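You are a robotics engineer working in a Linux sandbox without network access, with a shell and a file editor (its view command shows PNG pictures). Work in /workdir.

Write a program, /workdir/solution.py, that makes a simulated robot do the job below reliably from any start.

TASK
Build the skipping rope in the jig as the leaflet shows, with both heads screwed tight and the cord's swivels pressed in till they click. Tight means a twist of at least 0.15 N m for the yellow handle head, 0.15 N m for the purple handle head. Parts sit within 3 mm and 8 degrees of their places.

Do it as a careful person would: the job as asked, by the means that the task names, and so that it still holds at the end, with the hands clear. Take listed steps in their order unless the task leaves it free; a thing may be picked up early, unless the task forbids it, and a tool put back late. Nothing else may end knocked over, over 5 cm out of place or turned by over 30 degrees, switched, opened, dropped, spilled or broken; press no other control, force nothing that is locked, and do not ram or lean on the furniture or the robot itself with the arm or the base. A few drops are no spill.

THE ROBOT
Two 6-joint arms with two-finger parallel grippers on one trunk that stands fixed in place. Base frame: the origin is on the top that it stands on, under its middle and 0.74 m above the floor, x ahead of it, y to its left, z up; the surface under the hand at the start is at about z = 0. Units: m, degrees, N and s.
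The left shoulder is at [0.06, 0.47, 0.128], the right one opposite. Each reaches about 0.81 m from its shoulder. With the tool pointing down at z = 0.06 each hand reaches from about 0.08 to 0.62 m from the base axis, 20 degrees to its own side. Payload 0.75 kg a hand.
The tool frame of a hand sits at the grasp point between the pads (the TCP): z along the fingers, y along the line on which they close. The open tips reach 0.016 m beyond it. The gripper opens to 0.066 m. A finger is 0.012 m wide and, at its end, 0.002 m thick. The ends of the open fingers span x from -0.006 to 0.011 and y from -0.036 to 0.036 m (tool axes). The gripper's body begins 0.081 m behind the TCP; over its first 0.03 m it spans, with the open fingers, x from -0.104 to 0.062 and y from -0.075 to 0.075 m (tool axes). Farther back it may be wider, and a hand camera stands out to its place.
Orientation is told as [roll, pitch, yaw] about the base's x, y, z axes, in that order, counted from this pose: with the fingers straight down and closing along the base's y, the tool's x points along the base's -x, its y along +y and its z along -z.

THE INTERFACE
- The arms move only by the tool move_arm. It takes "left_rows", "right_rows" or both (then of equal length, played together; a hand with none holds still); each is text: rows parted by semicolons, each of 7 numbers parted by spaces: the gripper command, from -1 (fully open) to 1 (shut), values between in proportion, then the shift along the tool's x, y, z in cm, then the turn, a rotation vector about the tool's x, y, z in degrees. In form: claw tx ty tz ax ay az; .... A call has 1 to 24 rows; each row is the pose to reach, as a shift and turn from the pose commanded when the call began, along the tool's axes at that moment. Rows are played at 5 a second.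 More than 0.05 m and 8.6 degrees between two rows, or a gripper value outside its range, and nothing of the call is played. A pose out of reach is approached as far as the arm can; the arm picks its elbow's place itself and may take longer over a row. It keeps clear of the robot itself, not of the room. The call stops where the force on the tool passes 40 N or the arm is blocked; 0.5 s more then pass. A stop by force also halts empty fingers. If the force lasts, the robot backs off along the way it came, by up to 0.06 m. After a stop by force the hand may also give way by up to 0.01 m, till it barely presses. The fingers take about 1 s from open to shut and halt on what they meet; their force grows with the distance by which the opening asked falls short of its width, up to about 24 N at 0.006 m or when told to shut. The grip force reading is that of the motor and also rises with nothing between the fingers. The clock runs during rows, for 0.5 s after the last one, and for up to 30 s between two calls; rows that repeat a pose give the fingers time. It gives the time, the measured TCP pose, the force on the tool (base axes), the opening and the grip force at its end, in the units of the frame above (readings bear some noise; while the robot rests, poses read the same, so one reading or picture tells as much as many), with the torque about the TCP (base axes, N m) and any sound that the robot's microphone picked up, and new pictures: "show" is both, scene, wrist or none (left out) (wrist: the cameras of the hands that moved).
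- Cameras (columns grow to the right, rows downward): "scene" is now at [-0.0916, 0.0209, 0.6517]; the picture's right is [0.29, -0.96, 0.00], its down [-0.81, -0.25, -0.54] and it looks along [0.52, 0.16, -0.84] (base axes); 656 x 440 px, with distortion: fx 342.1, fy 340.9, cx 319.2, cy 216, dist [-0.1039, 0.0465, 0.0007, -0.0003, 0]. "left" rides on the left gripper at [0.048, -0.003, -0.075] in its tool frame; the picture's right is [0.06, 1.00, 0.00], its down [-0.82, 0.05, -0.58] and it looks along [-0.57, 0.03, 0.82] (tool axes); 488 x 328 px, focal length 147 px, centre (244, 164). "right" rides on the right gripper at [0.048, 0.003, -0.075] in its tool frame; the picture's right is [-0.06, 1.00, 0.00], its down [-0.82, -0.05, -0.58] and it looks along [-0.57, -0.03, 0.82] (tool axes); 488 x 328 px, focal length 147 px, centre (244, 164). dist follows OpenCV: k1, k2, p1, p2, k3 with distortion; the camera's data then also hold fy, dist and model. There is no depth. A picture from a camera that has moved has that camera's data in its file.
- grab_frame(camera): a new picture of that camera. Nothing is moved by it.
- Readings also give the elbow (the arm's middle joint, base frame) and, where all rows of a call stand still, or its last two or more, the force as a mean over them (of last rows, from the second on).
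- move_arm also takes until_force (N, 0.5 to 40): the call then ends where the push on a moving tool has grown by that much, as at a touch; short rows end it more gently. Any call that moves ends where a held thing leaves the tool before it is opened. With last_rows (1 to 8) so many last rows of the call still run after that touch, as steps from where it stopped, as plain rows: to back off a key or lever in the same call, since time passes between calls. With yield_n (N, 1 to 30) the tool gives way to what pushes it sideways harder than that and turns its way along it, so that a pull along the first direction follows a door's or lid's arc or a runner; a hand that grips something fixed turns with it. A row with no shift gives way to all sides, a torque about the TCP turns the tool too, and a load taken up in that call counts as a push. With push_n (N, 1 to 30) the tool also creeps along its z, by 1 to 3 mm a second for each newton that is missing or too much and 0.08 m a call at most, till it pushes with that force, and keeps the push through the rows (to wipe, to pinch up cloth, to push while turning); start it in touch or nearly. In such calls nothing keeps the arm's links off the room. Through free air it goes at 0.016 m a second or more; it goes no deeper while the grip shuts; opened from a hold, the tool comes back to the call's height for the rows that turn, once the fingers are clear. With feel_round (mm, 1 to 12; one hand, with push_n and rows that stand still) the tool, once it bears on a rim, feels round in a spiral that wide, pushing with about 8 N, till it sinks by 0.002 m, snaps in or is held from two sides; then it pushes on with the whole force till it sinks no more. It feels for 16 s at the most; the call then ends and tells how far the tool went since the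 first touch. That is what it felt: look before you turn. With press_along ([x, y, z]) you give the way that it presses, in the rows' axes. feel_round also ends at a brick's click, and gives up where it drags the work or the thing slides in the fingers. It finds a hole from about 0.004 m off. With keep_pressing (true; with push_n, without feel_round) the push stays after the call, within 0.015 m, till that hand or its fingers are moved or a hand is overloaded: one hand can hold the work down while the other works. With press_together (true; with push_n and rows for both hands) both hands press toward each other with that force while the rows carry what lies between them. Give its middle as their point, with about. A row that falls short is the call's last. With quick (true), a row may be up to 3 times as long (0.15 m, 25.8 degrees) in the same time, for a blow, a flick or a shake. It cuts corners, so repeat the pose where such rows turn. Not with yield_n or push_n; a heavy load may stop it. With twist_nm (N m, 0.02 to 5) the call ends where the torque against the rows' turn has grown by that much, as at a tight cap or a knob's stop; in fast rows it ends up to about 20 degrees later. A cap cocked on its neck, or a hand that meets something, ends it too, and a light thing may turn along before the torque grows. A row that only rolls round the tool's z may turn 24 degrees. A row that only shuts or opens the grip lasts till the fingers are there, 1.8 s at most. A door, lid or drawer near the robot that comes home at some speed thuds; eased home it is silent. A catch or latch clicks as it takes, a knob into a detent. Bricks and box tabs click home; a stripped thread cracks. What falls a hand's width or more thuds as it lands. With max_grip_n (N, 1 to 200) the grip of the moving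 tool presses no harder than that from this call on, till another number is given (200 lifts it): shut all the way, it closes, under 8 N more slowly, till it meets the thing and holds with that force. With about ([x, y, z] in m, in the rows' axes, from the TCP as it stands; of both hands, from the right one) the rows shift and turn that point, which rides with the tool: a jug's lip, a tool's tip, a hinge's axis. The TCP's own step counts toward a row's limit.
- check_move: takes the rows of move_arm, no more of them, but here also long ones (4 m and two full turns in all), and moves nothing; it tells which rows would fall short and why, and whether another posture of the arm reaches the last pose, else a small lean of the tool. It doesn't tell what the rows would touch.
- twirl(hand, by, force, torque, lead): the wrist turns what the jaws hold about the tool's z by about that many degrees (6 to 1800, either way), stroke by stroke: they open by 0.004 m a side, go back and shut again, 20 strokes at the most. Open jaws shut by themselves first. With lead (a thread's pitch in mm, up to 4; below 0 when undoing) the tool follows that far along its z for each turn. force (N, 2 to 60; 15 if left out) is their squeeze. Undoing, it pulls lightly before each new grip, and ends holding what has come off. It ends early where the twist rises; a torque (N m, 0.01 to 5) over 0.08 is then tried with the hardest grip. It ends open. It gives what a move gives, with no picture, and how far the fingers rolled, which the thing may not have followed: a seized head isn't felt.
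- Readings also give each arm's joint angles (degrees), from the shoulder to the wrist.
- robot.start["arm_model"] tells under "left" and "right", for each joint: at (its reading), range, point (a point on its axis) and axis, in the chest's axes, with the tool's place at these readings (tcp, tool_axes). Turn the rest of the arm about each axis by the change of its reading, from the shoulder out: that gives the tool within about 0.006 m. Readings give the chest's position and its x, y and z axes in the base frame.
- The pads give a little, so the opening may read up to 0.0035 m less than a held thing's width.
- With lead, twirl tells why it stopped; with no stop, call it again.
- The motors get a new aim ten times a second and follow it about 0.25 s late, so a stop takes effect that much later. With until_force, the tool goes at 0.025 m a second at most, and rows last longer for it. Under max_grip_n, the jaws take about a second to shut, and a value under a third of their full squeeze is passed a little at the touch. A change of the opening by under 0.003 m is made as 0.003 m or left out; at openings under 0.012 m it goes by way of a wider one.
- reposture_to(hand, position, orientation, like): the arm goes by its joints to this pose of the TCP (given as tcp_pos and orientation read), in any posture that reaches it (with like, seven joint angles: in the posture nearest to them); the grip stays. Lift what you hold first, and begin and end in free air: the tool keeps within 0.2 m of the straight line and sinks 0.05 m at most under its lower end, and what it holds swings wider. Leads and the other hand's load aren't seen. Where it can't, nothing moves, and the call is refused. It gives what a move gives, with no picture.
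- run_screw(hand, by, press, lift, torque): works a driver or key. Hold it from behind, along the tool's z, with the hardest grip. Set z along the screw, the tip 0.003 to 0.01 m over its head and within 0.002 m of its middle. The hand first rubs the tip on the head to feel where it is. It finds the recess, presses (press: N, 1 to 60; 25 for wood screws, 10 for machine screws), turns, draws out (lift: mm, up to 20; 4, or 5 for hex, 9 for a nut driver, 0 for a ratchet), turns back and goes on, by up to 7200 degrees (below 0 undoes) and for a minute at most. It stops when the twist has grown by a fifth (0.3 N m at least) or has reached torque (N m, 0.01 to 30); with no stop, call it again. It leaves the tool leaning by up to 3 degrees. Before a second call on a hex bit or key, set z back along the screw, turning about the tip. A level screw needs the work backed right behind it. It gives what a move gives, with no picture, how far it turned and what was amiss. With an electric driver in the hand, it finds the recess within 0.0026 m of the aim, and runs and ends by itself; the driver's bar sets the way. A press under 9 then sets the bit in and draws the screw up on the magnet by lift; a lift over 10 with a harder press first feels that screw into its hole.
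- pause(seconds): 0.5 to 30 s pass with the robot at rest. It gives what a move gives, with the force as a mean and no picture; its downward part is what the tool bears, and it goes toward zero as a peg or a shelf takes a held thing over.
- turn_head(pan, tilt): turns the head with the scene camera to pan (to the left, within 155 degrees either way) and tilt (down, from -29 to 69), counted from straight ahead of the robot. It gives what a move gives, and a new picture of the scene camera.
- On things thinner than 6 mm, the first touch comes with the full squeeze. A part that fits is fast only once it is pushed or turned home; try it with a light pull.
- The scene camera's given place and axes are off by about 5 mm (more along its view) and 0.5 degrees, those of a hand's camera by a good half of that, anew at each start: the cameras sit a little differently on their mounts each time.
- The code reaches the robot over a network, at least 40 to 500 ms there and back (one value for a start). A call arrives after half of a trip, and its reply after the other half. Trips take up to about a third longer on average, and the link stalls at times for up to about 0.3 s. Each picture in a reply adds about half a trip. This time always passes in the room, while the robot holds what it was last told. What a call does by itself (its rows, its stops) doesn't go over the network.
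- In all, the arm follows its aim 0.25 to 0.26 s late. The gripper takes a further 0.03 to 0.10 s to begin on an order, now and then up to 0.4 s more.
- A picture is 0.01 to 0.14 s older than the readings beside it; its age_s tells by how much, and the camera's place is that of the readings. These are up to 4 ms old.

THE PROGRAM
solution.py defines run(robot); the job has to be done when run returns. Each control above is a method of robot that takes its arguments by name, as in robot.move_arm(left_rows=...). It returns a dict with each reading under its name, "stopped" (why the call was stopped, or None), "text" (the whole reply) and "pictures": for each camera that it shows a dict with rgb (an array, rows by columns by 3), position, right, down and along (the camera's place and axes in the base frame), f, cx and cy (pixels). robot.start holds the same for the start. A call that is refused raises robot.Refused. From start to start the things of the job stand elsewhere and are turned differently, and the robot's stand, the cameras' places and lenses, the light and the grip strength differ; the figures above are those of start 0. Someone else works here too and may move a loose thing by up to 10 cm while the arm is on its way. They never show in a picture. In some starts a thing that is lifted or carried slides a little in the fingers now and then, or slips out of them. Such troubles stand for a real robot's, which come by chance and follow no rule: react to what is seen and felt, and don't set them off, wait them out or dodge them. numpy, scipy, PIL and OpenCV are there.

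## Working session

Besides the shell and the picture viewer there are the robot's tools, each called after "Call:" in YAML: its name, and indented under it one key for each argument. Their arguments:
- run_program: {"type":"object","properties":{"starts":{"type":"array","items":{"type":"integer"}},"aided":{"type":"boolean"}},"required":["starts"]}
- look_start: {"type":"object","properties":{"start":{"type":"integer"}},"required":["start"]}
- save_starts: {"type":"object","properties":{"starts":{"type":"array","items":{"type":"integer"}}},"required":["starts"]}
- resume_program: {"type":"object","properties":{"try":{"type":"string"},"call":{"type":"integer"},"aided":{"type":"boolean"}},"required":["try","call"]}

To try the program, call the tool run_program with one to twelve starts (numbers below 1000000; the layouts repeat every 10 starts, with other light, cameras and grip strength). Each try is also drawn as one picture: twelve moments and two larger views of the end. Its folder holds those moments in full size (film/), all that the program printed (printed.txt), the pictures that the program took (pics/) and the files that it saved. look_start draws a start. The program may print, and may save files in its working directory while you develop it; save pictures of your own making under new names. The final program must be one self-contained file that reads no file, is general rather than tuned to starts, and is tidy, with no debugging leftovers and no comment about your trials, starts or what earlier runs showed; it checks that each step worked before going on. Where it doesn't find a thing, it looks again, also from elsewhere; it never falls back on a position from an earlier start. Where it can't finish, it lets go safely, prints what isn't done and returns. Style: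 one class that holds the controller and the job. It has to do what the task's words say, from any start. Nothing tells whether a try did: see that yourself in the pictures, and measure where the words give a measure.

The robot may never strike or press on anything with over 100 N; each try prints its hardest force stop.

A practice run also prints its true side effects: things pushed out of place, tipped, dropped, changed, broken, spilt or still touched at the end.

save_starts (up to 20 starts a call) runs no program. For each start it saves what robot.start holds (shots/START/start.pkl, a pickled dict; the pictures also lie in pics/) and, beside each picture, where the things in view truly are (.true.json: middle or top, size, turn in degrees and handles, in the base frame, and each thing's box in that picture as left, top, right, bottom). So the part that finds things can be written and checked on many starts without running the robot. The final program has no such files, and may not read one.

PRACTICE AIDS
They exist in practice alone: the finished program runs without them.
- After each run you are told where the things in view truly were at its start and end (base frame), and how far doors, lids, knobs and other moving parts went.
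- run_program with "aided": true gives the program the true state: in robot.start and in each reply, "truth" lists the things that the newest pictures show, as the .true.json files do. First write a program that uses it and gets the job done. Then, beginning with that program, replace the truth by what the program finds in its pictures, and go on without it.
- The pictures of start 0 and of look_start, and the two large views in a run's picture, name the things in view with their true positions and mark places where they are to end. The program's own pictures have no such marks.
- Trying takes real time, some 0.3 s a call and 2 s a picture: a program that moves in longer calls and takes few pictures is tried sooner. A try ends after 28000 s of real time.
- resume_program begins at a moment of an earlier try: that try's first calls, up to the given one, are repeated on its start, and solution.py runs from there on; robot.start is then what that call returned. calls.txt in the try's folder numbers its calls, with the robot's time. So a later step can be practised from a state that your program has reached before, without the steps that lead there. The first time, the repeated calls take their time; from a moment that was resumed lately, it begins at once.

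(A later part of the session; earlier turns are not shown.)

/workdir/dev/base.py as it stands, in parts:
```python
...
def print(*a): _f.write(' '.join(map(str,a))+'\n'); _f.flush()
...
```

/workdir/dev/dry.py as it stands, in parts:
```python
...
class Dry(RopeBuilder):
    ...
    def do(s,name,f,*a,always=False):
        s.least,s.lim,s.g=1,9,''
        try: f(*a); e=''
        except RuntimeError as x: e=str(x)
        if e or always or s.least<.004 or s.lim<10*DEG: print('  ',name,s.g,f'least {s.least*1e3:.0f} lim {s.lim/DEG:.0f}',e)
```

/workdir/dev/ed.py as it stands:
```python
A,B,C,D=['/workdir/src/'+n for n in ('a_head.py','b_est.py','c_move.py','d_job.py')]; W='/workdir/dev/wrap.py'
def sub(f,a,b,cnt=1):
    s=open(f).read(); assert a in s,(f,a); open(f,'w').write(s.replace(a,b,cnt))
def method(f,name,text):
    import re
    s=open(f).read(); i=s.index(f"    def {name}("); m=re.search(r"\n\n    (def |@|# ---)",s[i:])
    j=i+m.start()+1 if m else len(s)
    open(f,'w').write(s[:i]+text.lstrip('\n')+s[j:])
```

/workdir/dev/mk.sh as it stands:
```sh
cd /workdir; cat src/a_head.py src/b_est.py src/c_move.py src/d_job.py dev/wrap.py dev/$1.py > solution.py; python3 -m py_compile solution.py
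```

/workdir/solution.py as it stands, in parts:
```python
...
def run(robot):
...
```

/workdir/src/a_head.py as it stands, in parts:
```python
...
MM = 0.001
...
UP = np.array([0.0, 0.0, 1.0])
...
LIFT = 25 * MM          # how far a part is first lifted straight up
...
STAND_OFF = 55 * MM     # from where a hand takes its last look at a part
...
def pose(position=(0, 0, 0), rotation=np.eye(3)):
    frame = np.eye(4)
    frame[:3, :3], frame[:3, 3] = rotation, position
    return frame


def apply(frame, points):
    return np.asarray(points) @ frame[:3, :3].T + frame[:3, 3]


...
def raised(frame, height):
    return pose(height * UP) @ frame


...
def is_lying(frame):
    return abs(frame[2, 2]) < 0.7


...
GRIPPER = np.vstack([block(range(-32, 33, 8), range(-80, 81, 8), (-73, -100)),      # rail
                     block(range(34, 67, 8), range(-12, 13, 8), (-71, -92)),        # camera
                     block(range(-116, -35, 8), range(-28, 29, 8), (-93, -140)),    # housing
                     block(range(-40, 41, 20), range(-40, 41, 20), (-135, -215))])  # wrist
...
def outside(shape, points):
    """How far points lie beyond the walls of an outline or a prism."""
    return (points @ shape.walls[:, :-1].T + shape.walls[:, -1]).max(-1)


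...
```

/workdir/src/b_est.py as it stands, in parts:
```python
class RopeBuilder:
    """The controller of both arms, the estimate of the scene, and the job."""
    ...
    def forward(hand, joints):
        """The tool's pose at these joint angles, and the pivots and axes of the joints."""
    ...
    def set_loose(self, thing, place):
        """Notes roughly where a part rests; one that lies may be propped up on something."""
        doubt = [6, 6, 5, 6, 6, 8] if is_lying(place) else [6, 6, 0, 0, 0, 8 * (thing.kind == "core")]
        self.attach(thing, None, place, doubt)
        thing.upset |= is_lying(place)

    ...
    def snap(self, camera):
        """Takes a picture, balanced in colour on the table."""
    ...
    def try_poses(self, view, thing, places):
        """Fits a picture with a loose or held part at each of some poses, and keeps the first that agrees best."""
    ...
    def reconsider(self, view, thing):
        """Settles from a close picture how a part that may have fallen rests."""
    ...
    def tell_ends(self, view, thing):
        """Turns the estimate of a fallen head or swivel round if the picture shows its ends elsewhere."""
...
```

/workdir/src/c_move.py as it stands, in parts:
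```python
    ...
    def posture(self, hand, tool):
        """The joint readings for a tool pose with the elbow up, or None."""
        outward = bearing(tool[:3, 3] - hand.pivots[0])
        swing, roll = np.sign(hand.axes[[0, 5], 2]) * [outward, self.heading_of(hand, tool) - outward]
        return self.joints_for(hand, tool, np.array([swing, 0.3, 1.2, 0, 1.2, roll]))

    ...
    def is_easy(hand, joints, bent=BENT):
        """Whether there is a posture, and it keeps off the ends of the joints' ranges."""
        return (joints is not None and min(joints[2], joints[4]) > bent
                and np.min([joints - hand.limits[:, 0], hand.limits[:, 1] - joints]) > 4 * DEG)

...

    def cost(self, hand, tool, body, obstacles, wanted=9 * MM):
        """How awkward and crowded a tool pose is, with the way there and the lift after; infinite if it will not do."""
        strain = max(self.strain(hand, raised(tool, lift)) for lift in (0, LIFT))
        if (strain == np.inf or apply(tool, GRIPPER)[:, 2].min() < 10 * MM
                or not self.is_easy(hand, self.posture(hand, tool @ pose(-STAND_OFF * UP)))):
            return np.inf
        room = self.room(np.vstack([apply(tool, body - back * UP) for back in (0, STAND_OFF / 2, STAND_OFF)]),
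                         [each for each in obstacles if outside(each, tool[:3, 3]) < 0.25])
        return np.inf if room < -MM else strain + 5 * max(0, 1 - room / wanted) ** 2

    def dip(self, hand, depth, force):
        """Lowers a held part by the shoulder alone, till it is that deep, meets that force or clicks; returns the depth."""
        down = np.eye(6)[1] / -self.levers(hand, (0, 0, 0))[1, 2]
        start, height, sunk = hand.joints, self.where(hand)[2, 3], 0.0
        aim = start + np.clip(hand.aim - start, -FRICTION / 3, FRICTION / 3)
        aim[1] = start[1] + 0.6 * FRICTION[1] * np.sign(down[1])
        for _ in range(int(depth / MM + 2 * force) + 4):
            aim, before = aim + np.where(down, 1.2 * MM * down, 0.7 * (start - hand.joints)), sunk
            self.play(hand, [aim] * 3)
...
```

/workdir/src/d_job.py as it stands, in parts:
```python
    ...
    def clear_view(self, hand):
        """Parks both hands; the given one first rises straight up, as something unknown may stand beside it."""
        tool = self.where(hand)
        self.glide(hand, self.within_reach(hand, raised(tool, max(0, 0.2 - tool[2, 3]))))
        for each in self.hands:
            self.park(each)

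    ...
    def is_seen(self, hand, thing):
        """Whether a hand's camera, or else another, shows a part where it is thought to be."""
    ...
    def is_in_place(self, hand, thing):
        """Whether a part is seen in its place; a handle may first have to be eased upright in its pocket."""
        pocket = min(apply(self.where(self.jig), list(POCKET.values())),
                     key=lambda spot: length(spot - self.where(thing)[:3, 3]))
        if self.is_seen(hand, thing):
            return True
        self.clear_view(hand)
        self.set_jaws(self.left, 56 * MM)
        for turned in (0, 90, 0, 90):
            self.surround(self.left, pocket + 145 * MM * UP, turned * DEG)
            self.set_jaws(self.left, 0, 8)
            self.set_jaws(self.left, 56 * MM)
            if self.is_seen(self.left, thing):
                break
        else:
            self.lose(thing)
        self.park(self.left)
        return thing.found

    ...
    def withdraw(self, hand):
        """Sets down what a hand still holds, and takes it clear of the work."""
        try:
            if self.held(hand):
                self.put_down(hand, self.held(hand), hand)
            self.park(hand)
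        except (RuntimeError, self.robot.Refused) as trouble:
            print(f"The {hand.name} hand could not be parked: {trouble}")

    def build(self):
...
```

```bash
cd /workdir && cat dev/wrap.py dev/x8.py dev/x9.py dev/x10.py; cat dev/dry.py dev/t7.py dev/t14.py; cat /tmp/r12.sh; cat dev/t12.py
```

```text
# ======================= development wrapper =======================
import pickle, os, time, copy, traceback
np.set_printoptions(precision=1, suppress=True, linewidth=220)
import ctypes
cv2.setNumThreads(1)
    for _n in ('openblas_set_num_threads','openblas_set_num_threads64_','scipy_openblas_set_num_threads','scipy_openblas_set_num_threads64_'):
        try: getattr(ctypes.CDLL(_l),_n)(1)
        except Exception: pass
_f=open('out.txt','w')
def log(*a): _f.write(' '.join(' '.join(map(str,a)).split())+'\n'); _f.flush()
def ps(M): return f'{M[:3,3]*1e3} t{np.array([M[0,2],M[1,2]])/DEG} h{bearing(M[:,0])/DEG:.0f}'
def tilt(frame): return np.arccos(np.clip(frame[2, 2], -1, 1))
class Spy:
    def __init__(s,r): s.r=r; s.n=0; s.limit=1e9; s.start=r.start; s.Refused=r.Refused; s.truth=r.start.get('truth'); s.calls=open('rc.txt','w')
    def __getattr__(s,name):
        def call(**k):
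            if s.n>s.limit: raise TimeoutError('practice limit')
            o=getattr(s.r,name)(**k); s.n+=1
            if o.get('truth') and o.get('pictures'): s.truth=o['truth']
            if 'clock' in o:
                h=k.get('hand') or ('right' if 'right_rows' in k else 'left'); s.last=o
                extra=[l for l in o['text'].split('\n') if not l.startswith(('clock','left_','right_','chest','head pan','left joints','right joints'))]
                line=f"{s.n} {o['clock']} {name} {h} { {a:b for a,b in k.items() if 'rows' not in a and a!='hand'} } {o[h+'_tcp_pos']} F{o[h+'_ft_force']} M{o[h+'_moment']} w{o[h+'_gripper_width']} g{o[h+'_finger_force']} {extra or ''}"
                s.calls.write(line+'\n'); s.calls.flush()
                if extra or o['stopped'] or name=='twirl' or 'push_n' in k: log('  >',line)
            return o
        return call
class Dev(RopeBuilder):
    def fit(self,view,*a,**k):
        os.makedirs('ov',exist_ok=True); n=self.robot.n
        r=self.robot; self.robot=None; im=view.image; view.image=im.astype(np.float16); pickle.dump((self.__dict__,view,a,k),open(f'ov/{n:03d}.pkl','wb')); self.robot=r; view.image=im
        out=super().fit(view,*a,**k)
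        im=cv2.resize(np.clip(view.image[...,::-1],0,255).astype(np.uint8),None,fx=3,fy=3,interpolation=cv2.INTER_CUBIC)
        for o in self.outlines(view):
            e,f=find_edges(view.image,o,1.5)
            for u,g in zip(o.pixels,f): cv2.circle(im,tuple(np.round((u+.5)*3-.5).astype(int).tolist()),1,(0,255,0) if g else (0,0,255),-1)
        cv2.imwrite(f'ov/{n:03d}.jpg',im)
        log(' look',n,view.camera.name,' '.join(f'{(t.colour or " ")[0]}{t.kind[:3]}:{t.support:.1f}' for t in self.known() if t.shown>.3 and t.support<.5 and length(gap(self.where(view.camera),self.where(t))[:3])<.25),' '.join(f'HELD {t.support:.1f} '+ps(self.local(t)) for t in self.known() if t.parent and t.parent.kind=='hand'))
        return out
    def settle(self,hand,goal,point=(0,0,0),*a,**k):
        n=self.robot.n; r=super().settle(hand,goal,point,*a,**k)
        log(' settle',self.robot.n-n,'calls err',(apply(self.where(hand),point)-apply(goal,point))*1e3,gap(goal,self.where(hand))[3:]/DEG); return r
    def recognise(self,view):
        f=super().recognise(view); log(' missing',[t.name for t in self.things if not t.found][:4],'finds',[(t.name,(p[:2,3]*1e3).round().tolist(),round(tilt(p)/DEG)) for t,p in f][:4],len(f)) if any(not t.found for t in self.things) else 0; return f
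    def dip(self,hand,depth,force):
        n=self.robot.n; r=super().dip(hand,depth,force); log(f' dip {depth*1e3:.1f} sunk {r*1e3:.1f} in {self.robot.n-n}',hand.force); return r
    def hover(self,hand,thing,seat,other):
        super().hover(hand,thing,seat,other); log(' hovering',thing.name,gap(seat(),self.where(thing))[:3]*1e3,'at',self.where(thing)[:3,3]*1e3)
        T=self.robot.truth
        if T:
            for t in (T['things'] if isinstance(T,dict) else T):
                if length(self.where(thing)[:2,3]-t['centre'][:2])<.02 and t['foot_top_z'][1]>.14: log('   TRUE',t['name'],t['centre'],t['yaw'],t['tilt'],t['foot_top_z'])
    def read_display(self,view,c):
        r=super().read_display(view,c); log(' display',self.robot.n,r and round(wrapped(r)/DEG-90,1)); tr(self,'counter'); return r
    def clears_robot(self,hand,tool,m):
        r=super().clears_robot(hand,tool,m)
        if not r: log(' veto',m,ps(tool))
        return r
    def play(self,hand,aims,**k):
        a0,q0=hand.aim.copy(),hand.joints.copy(); r=super().play(hand,aims,**k)
        import sys; pickle.dump((self.robot.n,hand.name,sys._getframe(1).f_code.co_name,a0,q0,np.array(aims),hand.joints.copy(),hand.force,hand.moment,bool(r['stopped'])),open('play.pkl','ab')); return r
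    def install(self,action,hand,thing,base,position):
        log('STEP',self.robot.n,thing.name,'on',base.name)
        def act(*a):
            try: action(*a)
            except Exception as e: log('SETBACK',self.robot.n,str(e)[:150],[f.name for f in traceback.extract_tb(e.__traceback__)][1:]); raise
        super().install(act,hand,thing,base,position); self.mark('done')
    def is_seen(self,hand,thing):
        r=super().is_seen(hand,thing); log(' seen' if r else ' UNSEEN',self.robot.n,thing.name,round(thing.support,2),round(thing.shown,2),ps(self.local(thing)))
        if thing.kind!='ring': tr(self,thing.kind)
        return r
    def tighten(self,hand):
        n,q=self.robot.n,hand.joints[5]; r=super().tighten(hand); log(' tighten',r,self.robot.n-n,f'{q/DEG:.0f} to {hand.joints[5]/DEG:.0f}',hand.moment.tolist()); return r
    def mark(self,name):
        r=self.robot; self.robot=None; pickle.dump(self.__dict__,open(f'ck_{r.n}.pkl','wb')); self.robot=r; log('MARK',name,r.n)
    def calib(self):
        sd=np.sqrt(np.abs(np.diag(self.covariance)))
        for h in self.hands:
            i=np.r_[h.slot,h.camera.slot]; u=np.r_[[1/DEG]*6,[1e3]*6,[1/DEG]*3]
            log(h.name,(self.state[i]*u).round(2).tolist(),'sd',(sd[i]*u).round(2).tolist(),self.state[h.camera.edge_bias].round(2).tolist())
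def resume(robot,path):
    b=Dev.__new__(Dev); b.__dict__=pickle.load(open('/workdir/runs/'+path,'rb')); b.robot=Spy(robot); b.robot.n=int(path.split('_')[-1][:-4]); return b
def tr(b,*names):
    T=b.robot.truth
    if not T: return
    for t in (T['things'] if isinstance(T,dict) else T):
        if any(n in t['name'] for n in names): log('   TRUE',t['name'],t['centre'],'yaw',t['yaw'],'tilt',t['tilt'],t['foot_top_z'])
class Dropper(Dev):
    """Practice only: lets parts go on the way, to exercise the recovery."""
    open_from=None
    def rows(self,hand,aims):
        r=super().rows(hand,aims)
        if self.open_from is not None:
            k=hand.name+'_rows'; R=[x.split() for x in r[k].split(';')]
            for x in R[self.open_from:]: x[0]='-0.6'
            r[k]=';'.join(' '.join(x) for x in R)
        return r
    def play(self,hand,aims,**k):
        t=self.held(hand); names=[f.name for f in traceback.extract_stack()]
        if t and 'travel' in names and 'fetch' not in names and 'withdraw' not in names and self.drops.get(t.kind,0)>getattr(t,'dropped',0):
            P=np.array([self.forward(hand,a)[0][:2,3] for a in aims]); d=length(P-P[0])
            if d[-1]>.06:
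                t.dropped=getattr(t,'dropped',0)+1; self.open_from=max(0,int(np.argmax(d>self.rng.uniform(.25,.8)*d[-1]))-1)
                try: super().play(hand,aims[:self.open_from+3],**k)
                finally: self.open_from=None
                log('DROP',self.robot.n,t.name,ps(self.where(hand))); self.set_jaws(hand,0)
        return super().play(hand,aims,**k)
def _grasp(self,hand,thing,seats):
    t0=time.process_time(); r=None
    try: r=RopeBuilder.choose_grasp(self,hand,thing,seats); return r
    finally:
        if thing.upset or r is None:
            log('grasp',self.robot.n,thing.name,'mid',apply(self.where(thing),HEIGHT[thing.kind]/2*UP)*1e3,'axis',self.where(thing)[:3,2]*10,r and f'{r[0].name} w{r[1]*1e3:.0f} lean{np.arcsin(-r[2][2,0])/DEG:.0f} head{bearing(r[2][:,1])/DEG-90:.0f}',f'{time.process_time()-t0:.0f}s'); near(self,thing)
def near(b,thing):
    T=b.robot.truth
    if not T: return
    T=[t for t in (T['things'] if isinstance(T,dict) else T) if thing.kind in t['name'] and (thing.colour in t['name'] or thing.kind=='counter')]
    if T:
        t=min(T,key=lambda t:length(apply(b.where(thing),HEIGHT[thing.kind]/2*UP)-t['centre'])); log('   true',t['centre'],'yaw',t['yaw'],'tilt',t['tilt'])
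def _tp(self,view,thing,places):
    self.fit=lambda v:RopeBuilder.fit(self,v); self.find_pin=lambda *a:RopeBuilder.find_pin(self,*a); self.is_upside_down=lambda *a:RopeBuilder.is_upside_down(self,*a)
    try: RopeBuilder.try_poses(self,view,thing,places)
    finally: del self.fit,self.find_pin,self.is_upside_down
    st=self.state.copy(),self.covariance.copy(),thing.support,thing.shown; self.fit(view); self.state,self.covariance,thing.support,thing.shown=st
    log('poses',self.robot.n,thing.name,len(places),round(thing.support,2))
Dev.try_poses=_tp
def _put(self,hand,thing,w):
    log('put_down',self.robot.n,thing.name,round(self.lean_on(thing))); RopeBuilder.put_down(self,hand,thing,w); near(self,thing)
Dev.choose_grasp=_grasp; Dev.put_down=_put
def ticket(tag):
    for i in range(99):
        try: os.mkdir(f'/tmp/ticket_{tag}_{i}'); return i
        except FileExistsError: pass
def _ud(self,view,thing):
    r=RopeBuilder.is_upside_down(self,view,thing); log(' ends',self.robot.n,thing.name,'FLIP' if r else 'ok',np.median(self.colours(view, thing, [lathe((5.2, 38)), lathe((10, 38))]).mean(-1), 1)); return r
Dev.is_upside_down=_ud
def _fp(self,view,thing):
    r=RopeBuilder.find_pin(self,view,thing); log(' ends',self.robot.n,thing.name,round(length(r)/DEG)); return r
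Dev.find_pin=_fp
def run(robot):
    b=Dev(Spy(robot)); b.build(); b.calib()
def run(robot):
    i=ticket('c'); k=[0,1,2,1,0,1,3,1,0,1][i%10]; log('SCENARIO',k)
    b=Dropper(Spy(robot)); b.rng=np.random.default_rng(i+200); b.drops=[{'core':1},{'swivel':1},{'head':2},{'ring':1,'counter':2}][k]
    b.survey(); b.mark('survey')
    STACKING[:]=STACKING[8:9]+STACKING[:4] if k==3 else []
    for s in b.steps():
        t=s[2]
        if k==0 and t.kind!='core' or k>=2 and t.kind=='swivel' or k==3 and (t.kind=='head' or s[0]==b.face_display): continue
        if not s[3].parent and s[3] is not b.jig or b.robot.n>800: continue
        b.robot.limit=b.robot.n+450
        try: b.install(*s)
        except (RuntimeError,b.robot.Refused,TimeoutError) as e:
            b.robot.limit=1e9; log('FAILED',t.name,e); b.withdraw(s[1])
    b.robot.limit=1e9
    for h in b.hands: b.withdraw(h)
def run(robot):
    b=resume(robot,'024_start65/ck_814.pkl')
    s,h=b.swivels['yellow'],b.heads['yellow']
    rest=standing(SWIVEL_SEAT*UP, bearing(b.where(b.jig)[:, 0]) - bearing(b.where(h)[:, 0]) - 50*DEG)
    b.set_jaws(b.left,46*MM); b.glide(b.left,raised(b.where(b.left),3*MM))
    try: b.press_swivel(b.left,s,h,rest)
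    except RuntimeError as e: print(e)
    b.is_seen(b.left,s)
    b.install(b.press_swivel,b.right,b.swivels['purple'],b.heads['purple'],SWIVEL_SEAT*UP)
    for h in b.hands: b.withdraw(h)
exec(open('/workdir/dev/off.py').read())
LAY=pickle.load(open('/workdir/dev/lay.pkl','rb'))
class Fake:
    def __init__(s,st): s.start=st
    def check_move(s,**k): return {'text':''}
class Dry(RopeBuilder):
    def __init__(s,i):
        super().__init__(Fake(pickle.load(open(f'/workdir/shots/{i}/start.pkl','rb'))))
        s.attach(s.jig,None,LAY[i][0],[0]*6); s.attach(s.rack,None,LAY[i][1],[0]*6); seen={}
        for j in (i,i+10):
            for f in glob.glob(f'/workdir/shots/{j}/pics/*.true.json'):
                T=json.load(open(f)); T=T['things'] if isinstance(T,dict) else T
                for t in T:
                    if all(length(np.subtract(t['centre'],c))>.01 for c in seen): seen[tuple(t['centre'])]=t
        for t in s.things:
            if (t.kind,t.colour) in RACK_SLOTS: s.attach(t,s.rack,pose(np.multiply(RACK_SLOTS[t.kind,t.colour],MM)),[0]*6)
            elif t.kind in GRIPS:
                for c,u in list(seen.items()):
                    if t.kind in u['name'] and (t.colour in u['name'] or t.kind=='counter'):
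                        s.attach(t,None,standing(np.multiply(c,[1,1,0]),u['yaw']*DEG),[0]*6); del seen[c]; break
        s.least=1; s.worst=0; s.lim=9
        for h in s.hands: s.glide(h,pose(.1*(h.pivots[0]-s.where(h)[:3,3]))@s.where(h)); s.park(h)
    def follow(s,h,track,**k):
        obs=s.obstacles(h); body=np.vstack([GRIPPER])
        for q in track:
            h.joints=h.aim=q; s.least=min(s.least,s.room(apply(s.where(h),body),obs),apply(s.where(h),body)[:,2].min())
            if getattr(s,'v',0) and (s.room(apply(s.where(h),body),obs)<.003 or min(q[2],q[4])<15*DEG): print('     ',ps(s.where(h)),np.degrees(q).round(),[round(o.top*1e3) for o in obs if s.room(apply(s.where(h),body),[o])<.003])
            s.lim=min(s.lim,np.min([q-h.limits[:,0],h.limits[:,1]-q]),q[4])
        return {'stopped':None}
    def play(s,h,aims,**k):
        h.joints=h.aim=aims[-1]; h.opening=h.jaws or .016; return {'stopped':None}
    def look(s,c):
        for t in s.things: t.support=t.shown=1
    def is_seen(s,*a): return True
    def tighten(s,h): return True
    def roll(s,*a,**k): super().roll(*a,**k); return {'stopped':bool(k)}
    def read_display(s,*a): return 2*DEG
    def settle(s,h,goal,*a,**k): s.glide(h,goal)
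    def dip(s,h,d,f): s.held(h).clicked=f>20; s.glide(h,raised(s.where(h),-d)); return d
    def clears_robot(s,h,tool,m): return length((apply(tool,GRIPPER)-h.pivots[0])[:,:2]).min()>.072+m
    def choose_grasp(s,h,t,*a):
        h,w,g=r=super().choose_grasp(h,t,*a); x=f'[{h.name[0]} w{w*1e3:.0f} lean{np.arcsin(-g[2,0])/DEG:.0f} turn{wrapped(s.heading_of(h,g)-bearing(g[:3,3]-h.pivots[0]))/DEG:.0f} st{s.strain(h,g):.1f} room{s.room(apply(g,s.body(h,w)),s.obstacles(h,t,t.parent))*1e3:.0f}]'
        if not s.g.endswith(x): s.g+=x
        return r
    def is_upside_down(s,*a): return False
    def make_way(s,h,t):
        a=h.joints.copy(); super().make_way(h,t); s.g+='P'*bool(np.any(a!=h.joints))
    def face_display(s,*a): pass
    def watch_across(s,h,w):
        super().watch_across(h,w); a,b=s.where(h),s.where(w); print(f'      watch {h.name} d{length((a-b)[:2,3]):.2f} head {s.heading_of(h,a)/DEG:.0f} worker {s.heading_of(w,b)/DEG:.0f} strain {s.strain(h,a):.1f}')
    def do(s,name,f,*a,always=False):
        s.least,s.lim,s.g=1,9,''
        try: f(*a); e=''
        except RuntimeError as x: e=str(x)
        if e or always or s.least<.004 or s.lim<10*DEG: print('  ',name,s.g,f'least {s.least*1e3:.0f} lim {s.lim/DEG:.0f}',e)
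exec(open('/workdir/dev/dry.py').read())
for i in map(int,sys.argv[1:]):
    b=Dry(i); print(i)
    for a,h,t,base,p in b.steps():
        rest = standing(p, bearing(b.where(b.jig)[:, 0]) - bearing(b.where(base)[:, 0]))
        b.do(t.name,a,h,t,base,rest,always=t.kind=='swivel'); b.attach(t,base,rest,[0]*6)
    for h in b.hands: b.do('park',b.park,h)
exec(open('/workdir/dev/off.py').read())
tiles=[]
for run,ns,name in (('026_start75',(373,385,397),'yellow swivel'),('026_start77',(349,359,371,383,458),'yellow swivel'),('026_start74',(577,611,618,623),'purple swivel'),('023_start58',(369,392),'yellow swivel'),('026_start78',(216,),'yellow head')):
  for n in ns:
    try: b,v=load(run,n)
    except IndexError: print('no',n); continue
    s=[t for t in b.things if t.name==name][0]; t0=time.time(); s.upset=True
    if not is_lying(b.where(s)) and s.kind=='swivel': b.set_loose(s,pose(b.where(s)[:3,3]*[1,1,0])@b.attitudes('swivel')[1][0])
    b.reconsider(v,s); p=b.where(s); b.reconsider(v,s)
    P=np.linalg.inv(b.where(v.camera))@b.where(s)
    c=project(v,apply(P,18*MM*UP)); sc=3.5; R=32
    M=np.float32([[sc,0,(R-c[0])*sc],[0,sc,(R-c[1])*sc]])
    im=cv2.warpAffine(np.clip(v.image[...,::-1],0,255).astype(np.uint8),M,(224,224),flags=cv2.INTER_CUBIC)
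    for o in b.traces(v):
        if o.owner is s:
            for u in o.pixels: cv2.circle(im,tuple(np.int32((u-c+R)*sc).tolist()),1,(0,255,0),-1)
    cv2.putText(im,f'{run[-2:]} {n} s{s.support:.2f} z{apply(b.where(s),WAIST)[2]*1e3:.0f} d{length(gap(p,b.where(s))[:3])*1e3:.0f} {(time.time()-t0)/2:.0f}s',(3,14),0,.45,(0,0,255)); tiles.append(im)
while len(tiles)%5: tiles.append(0*tiles[0])
cv2.imwrite('/workdir/v/sw.png',np.vstack([np.hstack(tiles[i:i+5]) for i in range(0,len(tiles),5)]))
cd /workdir; (timeout 560 python3 dev/t12.py $1 $2 2 > /tmp/a.txt 2>&1 & timeout 560 python3 dev/t12.py $(($1+1)) $2 2 > /tmp/b.txt 2>&1; wait); cat /tmp/a.txt /tmp/b.txt | grep -v watch | sed 's/ st[0-9.]*//g; s/lean//g; s/turn/t/g; s/room/r/g' | cut -c1-250 > /tmp/c.txt; wc -l /tmp/c.txt; grep -E 'least -|lim -|lim [0-9]+ [a-z]|Error|File' /tmp/c.txt
exec(open('/workdir/dev/dry.py').read())
def one(seed,v=0):
    rng=np.random.default_rng(seed); i=seed%10; b=Dry(i); b.v=v
    kind=['core','swivel','swivel','core','head','ring','counter'][seed%7]
    k=rng.choice({'core':[0,1],'swivel':[17,18],'head':[14,16],'ring':[2,3,5,8,12],'counter':[10]}[kind])
    for j,(a,h,t,base,p) in enumerate(b.steps()):
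        rest = standing(p, bearing(b.where(b.jig)[:, 0]) - bearing(b.where(base)[:, 0]))
        if j==k: break
        b.attach(t,base,rest,[0]*6)
    p0,p1=b.where(t)[:3,3],b.where(base)[:3,3]; b.lose(t); obs=b.obstacles(h)
    while 1:
        s=(p0+(p1-p0)*rng.random()+rng.normal(0,.04,3))*[1,1,0]; W=b.attitudes(kind)[1]; P=pose(s)@W[rng.integers(len(W))]
        pts=np.vstack([apply(P,q) for q,_ in SHAPES[kind]]+[apply(P,np.outer(np.linspace(0,HEIGHT[kind],20),UP))])
        if b.room(pts,obs)>0: break
    b.set_loose(t,P); t0=time.time()
    if kind not in('core','swivel'): b.watch_jig()
    b.do(f'{seed} {t.name} {(s[:2]*1e3).round()} ax{bearing(P[:,2])/DEG:.0f} r{b.room(pts,obs)*1e3:.0f}',a,h,t,base,rest,always=True)
if len(sys.argv)==2: one(int(sys.argv[1]),1)
else:
    for seed in (range(*map(int,sys.argv[1:])) if sys.argv[1]!='l' else map(int,sys.argv[2:])): one(seed); sys.stdout.flush()
```

```bash
cd /workdir && diff <(cat src_024/a_head.py src_024/b_est.py src_024/c_move.py src_024/d_job.py) <(cat src/a_head.py src/b_est.py src/c_move.py src/d_job.py) | head -300
```

```text
29a30
> NEATLY_HELD, ROUGHLY_HELD = [1, 1.5, 0.5, 1, 0.5, 0], [1.5, 1.5, 1.5, 3, 3, 3]      # doubts, in mm and degrees
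169a171,174
> # How a part feels for its place: mm ahead of the hand, which its camera judges worst, mm aside, and degrees of turn.
> GROPING = [(0, 0, 0), (0, 0, 4), (0, 0, -4), (1.2, 0, 0), (0, 0, 0), (-1.2, 0, 0), (0, 0, 9), (0, 0, -9), (2.4, 0, 0),
>            (3.6, 0, 0), (0, 1.2, 0), (0, -1.2, 0), (-2.4, 0, 0), (4.8, 0, 0), (-3.6, 0, 0)]
> 
411a417,419
>     def loosen_along(self, slot, doubt):
>         self.covariance[np.ix_(slot, slot)] += np.outer(doubt, doubt)
> 
645,646c653,655
<         if held and held.support < 0.75:
<             before = self.allow_for_slide(view, held, before)
---
>         for enough, aside in ((0.75, 0.7 * MM), (0.42, 3 * MM)):
>             if held and held.support < enough:
>                 before = self.allow_for_slide(view, held, before, aside)
659,660c668,669
<     def allow_for_slide(self, view, thing, before):
<         """Fits again as if a held part had slid, and keeps that if it agrees better; returns the prior that holds."""
---
>     def allow_for_slide(self, view, thing, before, aside):
>         """Fits again as if a held part had slid down or aside; returns the prior that agrees better."""
663c672,673
<         self.loosen(thing.slot[:5], [2 * MM, 0.3 * MM, 5 * MM, 0.5 * DEG, 2 * DEG])
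---
>         self.loosen(thing.slot[:5], [aside, 0.3 * MM, aside, 0.5 * DEG, 2 * DEG])
>         self.loosen_along(thing.slot[:3], 5 * MM * self.where(thing.parent)[2, :3])
672,676c682,685
<     def find_spin(self, hand, core):
<         """Finds how a held core's square foot is turned, by trying it all ways against a picture."""
<         view, place, results = self.snap(hand.camera), self.local(core), []
<         before = self.state, self.covariance
<         for angle in range(-40, 41, 10):
---
>     def try_poses(self, view, thing, places):
>         """Fits a picture with a loose or held part at each of some poses, and keeps the first that agrees best."""
>         before, results = (self.state, self.covariance), []
>         for place in places:
678,681c687,693
<             self.attach(core, hand, place @ spun(angle), [1.5, 1.5, 1.5, 3, 2, 3])
<             self.fit(view)
<             results.append((core.support, core.rest, self.state, self.covariance))
<         _, core.rest, self.state, self.covariance = max(results, key=lambda result: result[0])
---
>             if thing.parent:
>                 self.attach(thing, thing.parent, place, ROUGHLY_HELD)
>             else:
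>                 self.set_loose(thing, place)
>             self.tell_ends(self.fit(view), thing)
>             results.append((thing.support, thing.shown, thing.rest, self.state, self.covariance))
>         thing.support, thing.shown, thing.rest, self.state, self.covariance = max(results, key=lambda result: result[0])
795a808,814
>     def patches(self, view, colour):
>         """How much each pixel has of a part's colour, and a mask of those that no known thing explains."""
>         level = cv2.medianBlur(tone_of(view.image, colour), 3)
>         if colour == "yellow":      # of which the wood has a tinge
>             level = np.where(self.unexplained(view, ["wood"]), level, np.maximum(2.5 * level - 1.5, 0))
>         return level, self.unexplained(view, None if colour == "white" else [colour])
> 
803,806c822
<             level = cv2.medianBlur(tone_of(view.image, colour), 3)
<             if colour == "yellow":      # of which the wood has a tinge
<                 level = np.where(self.unexplained(view, ["wood"]), level, np.maximum(2.5 * level - 1.5, 0))
<             free = self.unexplained(view, None if colour == "white" else [colour])
---
>             level, free = self.patches(view, colour)
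827a844,852
>     def reconsider(self, view, thing):
>         """Settles from a close picture how a part that may have fallen rests."""
>         places, thing.found = [self.where(thing)], False
>         spot = in_line(self.where(view.camera)[:3, 3], apply(places[0], HEIGHT[thing.kind] / 2 * UP), LOW)
>         guesses = self.guesses(view, *self.patches(view, thing.colour), spot, thing.kind)
>         places += [place for score, place in guesses if score > 0.8]
>         rolls = (0, 90, 180, 270) if thing.kind == "swivel" else (0,)
>         self.try_poses(view, thing, [place @ spun(roll) for place in places for roll in rolls])
> 
846a872,883
>     def tell_ends(self, view, thing):
>         """Turns the estimate of a fallen head or swivel round if the picture shows its ends elsewhere."""
>         rotation = 0 * UP
>         if thing.kind == "head" and thing.upset and self.is_upside_down(view, thing):
>             rotation = np.array([0, np.pi, 0])
>         if thing.kind == "swivel" and is_lying(self.where(thing)):
>             rotation = self.find_pin(view, thing)
>         if length(rotation) > 25 * DEG:
>             turned = self.local(thing) @ pose(WAIST, turn(rotation)) @ pose(-WAIST)
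>             self.attach(thing, thing.parent, turned, [2, 2, 1] + [6 * (thing.kind == "swivel")] * 3)
>             self.fit(view)
> 
890c927
<     def follow(self, hand, track, **options):
---
>     def follow(self, hand, track):
897,901c934,938
<         reply = self.play(hand, aims, **options)
<         if not reply["stopped"]:
<             missed = hand.joints - track[-1]
<             hand.aim = hand.aim + 0.6 * missed * (np.abs(lead) > 0.75 * FRICTION) * (np.abs(missed).max() < 4 * DEG)
<         return reply
---
>         self.play(hand, aims)
>         if length(hand.force) < 12:     # the aim is not reported, but a free arm comes to rest near it
>             ahead = hand.aim - hand.joints
>             ahead += 0.6 * (lead - ahead) * (np.abs(lead) > 0.75 * FRICTION)
>             hand.aim = hand.joints + np.clip(ahead, -1.5 * FRICTION, 1.5 * FRICTION)
916c953
<     def route(self, hand, tools, pace=30 * MM, **options):
---
>     def route(self, hand, tools, pace=30 * MM):
929,930c966
<             reply = self.follow(hand, np.transpose(joints), **options)
<         return reply
---
>             self.follow(hand, np.transpose(joints))
932,933c968,969
<     def glide(self, hand, goal, pace=30 * MM, **options):
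<         return self.route(hand, self.line(hand, self.where(hand), goal), pace, **options)
---
>     def glide(self, hand, goal, pace=30 * MM):
>         self.route(hand, self.line(hand, self.where(hand), goal), pace)
1036c1072
<         return self.play(hand, [hand.joints] * (2 if width else 5), max_grip_n=force)
---
>         self.play(hand, [hand.joints] * (2 if width else 5), max_grip_n=force)
1205,1206c1241,1245
<         self.loosen(thing.slot[:2], 0.5 * MM)
<         view = self.look(hand.camera)
---
>         if thing.upset and self.is_loose(thing) and thing.kind != "core":
>             self.reconsider(self.snap(hand.camera), thing)
>         else:
>             self.loosen(thing.slot[:2], 0.5 * MM)
>             self.look(hand.camera)
1216,1221d1254
<         elif thing.upset and thing.found and self.is_loose(thing) and thing.kind != "core":
<             if thing.support < 0.75:
<                 thing.found = False
<                 view = self.look(hand.camera)
<                 thing.found = True
<             self.tell_ends(view, thing)
1224,1235d1256
<     def tell_ends(self, view, thing):
<         """Turns the estimate of a fallen head or swivel round if the picture shows its ends elsewhere."""
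<         rotation = 0 * UP
<         if thing.kind == "head" and thing.upset and self.is_upside_down(view, thing):
<             rotation = np.array([0, np.pi, 0])
<         if thing.kind == "swivel" and is_lying(self.where(thing)):
<             rotation = self.find_pin(view, thing)
<         if length(rotation) > 25 * DEG:
<             turned = self.local(thing) @ pose(WAIST, turn(rotation)) @ pose(-WAIST)
<             self.attach(thing, thing.parent, turned, [2, 2, 1] + [6 * (thing.kind == "swivel")] * 3)
<             self.fit(view)
< 
1321,1324c1342,1344
<             lying = is_lying(self.where(thing))
<             self.hand_over(thing, hand, [1.5, 1.5, 1.5, 3, 2, 3] if lying else [1, 1.5, 0.5, 1, 0.5, 0])
<             spin = self.local(thing)[:3, 2] * 3 * DEG * (thing.kind == "core")
<             self.covariance[np.ix_(thing.slot[3:], thing.slot[3:])] += np.outer(spin, spin)
---
>             doubtful = self.fallen and self.is_loose(thing)
>             self.hand_over(thing, hand, ROUGHLY_HELD if is_lying(self.where(thing)) else NEATLY_HELD)
>             self.loosen_along(thing.slot[3:], 3 * DEG * self.local(thing)[:3, 2] * (thing.kind == "core"))
1326c1346
<             if not (lying and self.is_ready(thing) and thing.support < 0.45):
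---
>             if not (doubtful and self.is_ready(thing) and thing.support < 0.35):
1433c1453
<         If it has caught on the rim, it is tried again a little to one side, or a square one a little turned."""
---
>         If it has caught on the rim, it is tried again a little farther off, or a square one a little turned."""
1435,1440c1455,1461
<         offsets = [spun(angle) for angle in ((0, 4, -4) if thing.kind == "core" else (0, 0))]
<         for offset in offsets + [pose(1.2 * MM * spun(angle)[:3, 0]) for angle in (0, 180, 90, 270)]:
<             self.hover(hand, thing, lambda: mouth() @ offset, other)
<             if lower(gap(mouth(), self.where(thing))[2]):
<                 return
<             self.glide(hand, raised(self.where(hand), HOVER), 8 * MM)
---
>         heading = turn((bearing(self.where(hand)[:, 1]) - 90 * DEG) * UP)
>         for *shift, angle in GROPING:
>             if thing.kind == "core" or not angle:
>                 self.hover(hand, thing, lambda: pose(heading[:, :2] @ shift * MM) @ mouth() @ spun(angle), other)
>                 if lower(gap(mouth(), self.where(thing))[2]):
>                     return
>                 self.glide(hand, raised(self.where(hand), HOVER), 8 * MM)
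1458c1479,1480
<             self.find_spin(hand, core)
---
>             spins = sorted(range(-42, 43, 7), key=abs)      # its square foot may be turned any way
>             self.try_poses(self.snap(hand.camera), core, [self.local(core) @ spun(angle) for angle in spins])
```

```bash
cd /workdir && cp -r src src_026b && cat > /tmp/e11.py <<'EOF'
exec(open('/workdir/dev/ed.py').read())
sub(B,'''        doubt = [6, 6, 5, 6, 6, 8] if is_lying(place) else [6, 6, 0, 0, 0, 8 * (thing.kind == "core")]
''','''        long = thing.kind == "core"
        doubt = [6, 6, 5 if long else 2, 6, 6, 8] if is_lying(place) else [6, 6, 0, 0, 0, 8 * long]
''')
method(C,'cost','''
    def cost(self, hand, tool, body, obstacles, wanted=9 * MM):
        """How awkward and crowded a tool pose is, with the way there and the lift after; infinite if it will not do."""
        strain = max(self.strain(hand, raised(tool, lift)) for lift in (0, LIFT))
        if (strain == np.inf or apply(tool, GRIPPER)[:, 2].min() < 10 * MM
                or not self.is_easy(hand, self.posture(hand, tool @ pose(-STAND_OFF * UP)))):
            return np.inf
        room = self.room(np.vstack([apply(tool, body - back * UP) for back in (0, STAND_OFF / 2, STAND_OFF)]),
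                         [each for each in obstacles if outside(each, tool[:3, 3]) < 0.25])
        if room < -MM or self.room(self.forearm(hand, tool) - 10 * MM * UP, obstacles) < 39 * MM:
            return np.inf
        return strain + 5 * max(0, 1 - room / wanted) ** 2

    def forearm(self, hand, tool):
        """Points along the middle of the forearm, with the tool at a pose."""
        pivots = self.forward(hand, self.posture(hand, tool))[1]
        return np.linspace(pivots[2], pivots[4], 16)
''')
sub(D,'''        if self.is_seen(hand, thing):
            return True
        self.clear_view(hand)''','''        if self.is_seen(hand, thing) or thing.clicked:
            return True
        self.clear_view(hand)''')
sub(D,'''"""Whether a part is seen in its place; a handle''','''"""Whether a part is seen or was heard to be in its place; a handle''')
EOF
python3 /tmp/e11.py && sh dev/mk.sh x8 && cat dev/off.py && export OMP_NUM_THREADS=1 && (timeout 560 python3 dev/t7.py 0 1 2 3 4 > /tmp/a.txt 2>&1 & timeout 560 python3 dev/t7.py 5 6 7 8 9 > /tmp/b.txt 2>&1; wait); cat /tmp/a.txt /tmp/b.txt | cut -c1-200
```

```text
import pickle,glob,sys,time,json,os
exec(''.join(open(f).read() for f in sorted(glob.glob('/workdir/src/*.py'))))
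np.set_printoptions(precision=2, suppress=True, linewidth=220)
def load(run,n):
    d,v,a,k=pickle.load(open(glob.glob(f'/workdir/runs/{run}*/ov/{n:03d}.pkl')[0],'rb')); b=RopeBuilder.__new__(RopeBuilder); b.__dict__=d; v.image=v.image.astype(np.float32); return b,v
def ps(M): return f'{M[:3,3]*1e3} t{np.array([M[0,2],M[1,2]])/DEG} h{bearing(M[:,0])/DEG:.0f}'
def overlay(b,view,sc=3):
    im=cv2.resize(np.clip(view.image[...,::-1],0,255).astype(np.uint8),None,fx=sc,fy=sc,interpolation=cv2.INTER_CUBIC)
    for o in b.outlines(view):
        e,f=find_edges(view.image,o,1.5)
        for u,g in zip(o.pixels,f): cv2.circle(im,tuple(np.round((u+.5)*sc-.5).astype(int).tolist()),1,(0,255,0) if g else (0,0,255),-1)
    return im
0
      watch right d0.11 head 52 worker -40 strain 0.9
   yellow swivel [l w30 lean30 turn70 st1.1 room30] least 32 lim 12 
      watch left d0.11 head -39 worker 48 strain 1.3
   purple swivel [r w30 lean30 turn22 st1.9 room40] least 40 lim 23 
1
      watch right d0.11 head 52 worker -24 strain 0.9
   yellow swivel [l w30 lean20 turn18 st0.4 room21] least 26 lim 16 
      watch left d0.14 head -55 worker 24 strain 1.2
   purple swivel [r w30 lean40 turn-95 st1.2 room36] least 3 lim 23 
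2
   yellow head [l w46 lean-0 turn120 st0.7 room0] least 1 lim 15 
      watch right d0.11 head 52 worker -24 strain 0.9
   yellow swivel [l w30 lean20 turn33 st0.6 room21] least 40 lim 16 
      watch left d0.14 head -54 worker 24 strain 1.1
   purple swivel [r w30 lean40 turn-74 st1.4 room40] least 40 lim 24 
3
      watch right d0.11 head 53 worker -40 strain 0.9
   yellow swivel [l w30 lean40 turn29 st1.0 room33] least 23 lim 11 
      watch left d0.14 head -55 worker 16 strain 1.1
   purple swivel [r w30 lean40 turn-32 st2.7 room40] least 40 lim 24 
4
      watch right d0.11 head 53 worker -40 strain 0.9
   yellow swivel [l w30 lean40 turn39 st1.1 room33] least 22 lim 11 
      watch left d0.14 head -69 worker 8 strain 1.2
   purple swivel [r w30 lean55 turn-23 st5.6 room40] least 25 lim 23 
5
      watch right d0.14 head 53 worker -63 strain 1.0
   yellow swivel [l w30 lean48 turn47 st1.5 room34] least 18 lim 7 
      watch left d0.11 head -40 worker 40 strain 1.3
   purple swivel [r w30 lean30 turn22 st1.9 room40] least 40 lim 22 
6
      watch right d0.11 head 53 worker -32 strain 0.9
   yellow swivel [l w30 lean40 turn28 st0.9 room30] least 19 lim 13 
      watch left d0.14 head -54 worker 24 strain 1.1
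   purple swivel [r w30 lean40 turn-29 st3.0 room40] least 40 lim 24 
7
      watch right d0.11 head 52 worker -32 strain 0.9
   yellow swivel [l w30 lean30 turn42 st0.8 room27] least 30 lim 16 
      watch left d0.14 head -53 worker 24 strain 1.2
   purple swivel [r w30 lean40 turn-49 st1.9 room40] least 40 lim 23 
8
      watch right d0.14 head 56 worker -40 strain 1.1
   yellow swivel [l w30 lean30 turn30 st0.8 room30] least 34 lim 12 
      watch left d0.14 head -59 worker 24 strain 0.9
   purple swivel [r w30 lean30 turn-23 st1.9 room40] least 40 lim 23 
9
      watch right d0.11 head 52 worker -24 strain 0.9
   yellow swivel [l w30 lean20 turn32 st0.5 room21] least 40 lim 16 
      watch left d0.14 head -54 worker 24 strain 1.1
   purple swivel [r w30 lean40 turn-75 st1.4 room40] least 40 lim 24 
```

```bash
cd /workdir && cat > /tmp/e12.py <<'EOF'
exec(open('/workdir/dev/ed.py').read())
sub(D,'''        except (RuntimeError, self.robot.Refused) as trouble:
            print(f"The {hand.name} hand could not''','''        except Exception as trouble:
            print(f"The {hand.name} hand could not''')
sub(D,'''        except (RuntimeError, self.robot.Refused) as trouble:
            print(f"Stopped''','''        except Exception as trouble:
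            print(f"Stopped''')
EOF
python3 /tmp/e12.py
cat > dev/fin.sh <<'EOF'
cd /workdir; (cat src/a_head.py src/b_est.py src/c_move.py src/d_job.py; printf '\n\ndef run(robot):\n    RopeBuilder(robot).build()\n') > solution.py; python3 -m py_compile solution.py
EOF
sh dev/fin.sh; wc solution.py; tail -30 solution.py; awk 'length>125' solution.py | wc -l; python3 -m pyflakes solution.py 2>&1 | head; grep -n -B3 -A3 -E '# -+ (motion|looking)|^class ' solution.py
```

```text
 1725 11127 93818 solution.py

    def withdraw(self, hand):
        """Sets down what a hand still holds, and takes it clear of the work."""
        try:
            if self.held(hand):
                self.put_down(hand, self.held(hand), hand)
            self.park(hand)
        except Exception as trouble:
            print(f"The {hand.name} hand could not be parked: {trouble}")

    def build(self):
        left_over = [thing for thing in self.things if thing.kind in GRIPS]
        try:
            self.survey()
            for step in self.steps():
                self.install(*step)
                left_over = [thing for thing in left_over if thing is not step[2]]
            self.park(self.right)
            for head in self.heads.values():
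                if not self.is_in_place(self.left, head):
                    raise RuntimeError(f"the {head.colour} handle is not seen upright in the jig")
            print("The skipping rope is built.")
        except Exception as trouble:
            print(f"Stopped, as {trouble}. Not fitted: {', '.join(thing.name for thing in left_over)}.")
        for hand in sorted(self.hands, key=lambda hand: bool(self.held(hand))):
            self.withdraw(hand)


def run(robot):
    RopeBuilder(robot).build()
1
python3.13: No module named pyflakes
305-    return edges, (contrast.max(1) > 0.65) & (best > at[0]) & (best < at[-1])
306-
307-
308:class RopeBuilder:
309-    """The controller of both arms, the estimate of the scene, and the job."""
310-
311-    def __init__(self, robot):
--
891-        rises = np.convolve(np.log(levels + 5), np.sign(np.arange(7, -8, -1)) / 7, "valid")
892-        scores = np.maximum(-rises[:-42], 0) * np.maximum(rises[42:], 0)
893-        return bearing(place[:, 0]) + angles[28 + scores.argmax()] + np.pi if scores.max() > 0.2 ** 2 else None
894:    # ------------------------------------------------------------------ motion
895-
896-    def rows(self, hand, aims):
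897-        """The rows that lead an arm through a list of joint aims."""
--
1141-        """A tool pose that heads away from the arm's shoulder."""
1142-        return pointing(position, bearing(position - hand.pivots[0]) + turned * DEG, lean * DEG)
1143-
1144:    # ----------------------------------------------------------------- looking
1145-
1146-    def park(self, hand):
1147-        """Takes a hand up and to its own side, out of the scene camera's way."""
```

```bash
cd /workdir && python3 - <<'EOF'
s=open('dev/dry.py').read()
if 'def reconsider' not in s:
    s=s.replace("    def is_seen(s,*a): return True\n","    def is_seen(s,*a): return True\n    def snap(s,c): return None\n    def reconsider(s,v,t): t.support=t.shown=1\n    def try_poses(s,v,t,p): t.support=t.shown=1\n    def tell_ends(s,*a): pass\n")
    open('dev/dry.py','w').write(s)
EOF
export OMP_NUM_THREADS=1; sh /tmp/r12.sh 0 56; ls runs/024_start65 | head -30; head -5 runs/024_start65/calls.txt | cut -c1-300; du -sh runs; df -h /workdir | tail -1
```

```text
56 /tmp/c.txt
calls.txt
ck_148.pkl
ck_184.pkl
ck_217.pkl
ck_250.pkl
ck_283.pkl
ck_315.pkl
ck_359.pkl
ck_396.pkl
ck_465.pkl
ck_503.pkl
ck_518.pkl
ck_558.pkl
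ck_592.pkl
ck_679.pkl
ck_690.pkl
ck_79.pkl
ck_814.pkl
ck_876.pkl
ck_969.pkl
film
film.png
out.txt
ov
pics
play.pkl
printed.txt
rc.txt
solution.py
1 1.2 s move_arm
2 4.0 s move_arm
3 5.4 s move_arm
4 7.7 s move_arm
5 9.1 s turn_head
12G	runs
/dev/vda        252G   14G   68G  17% /
```

```bash
cd /workdir && echo >> src/b_est.py && awk 'length>122 {print FILENAME": "FNR": "length}' src/*.py; sh dev/fin.sh; cp -r src src_027
```

```text
src/c_move.py: 59: 123
src/c_move.py: 219: 124
src/d_job.py: 478: 128
```

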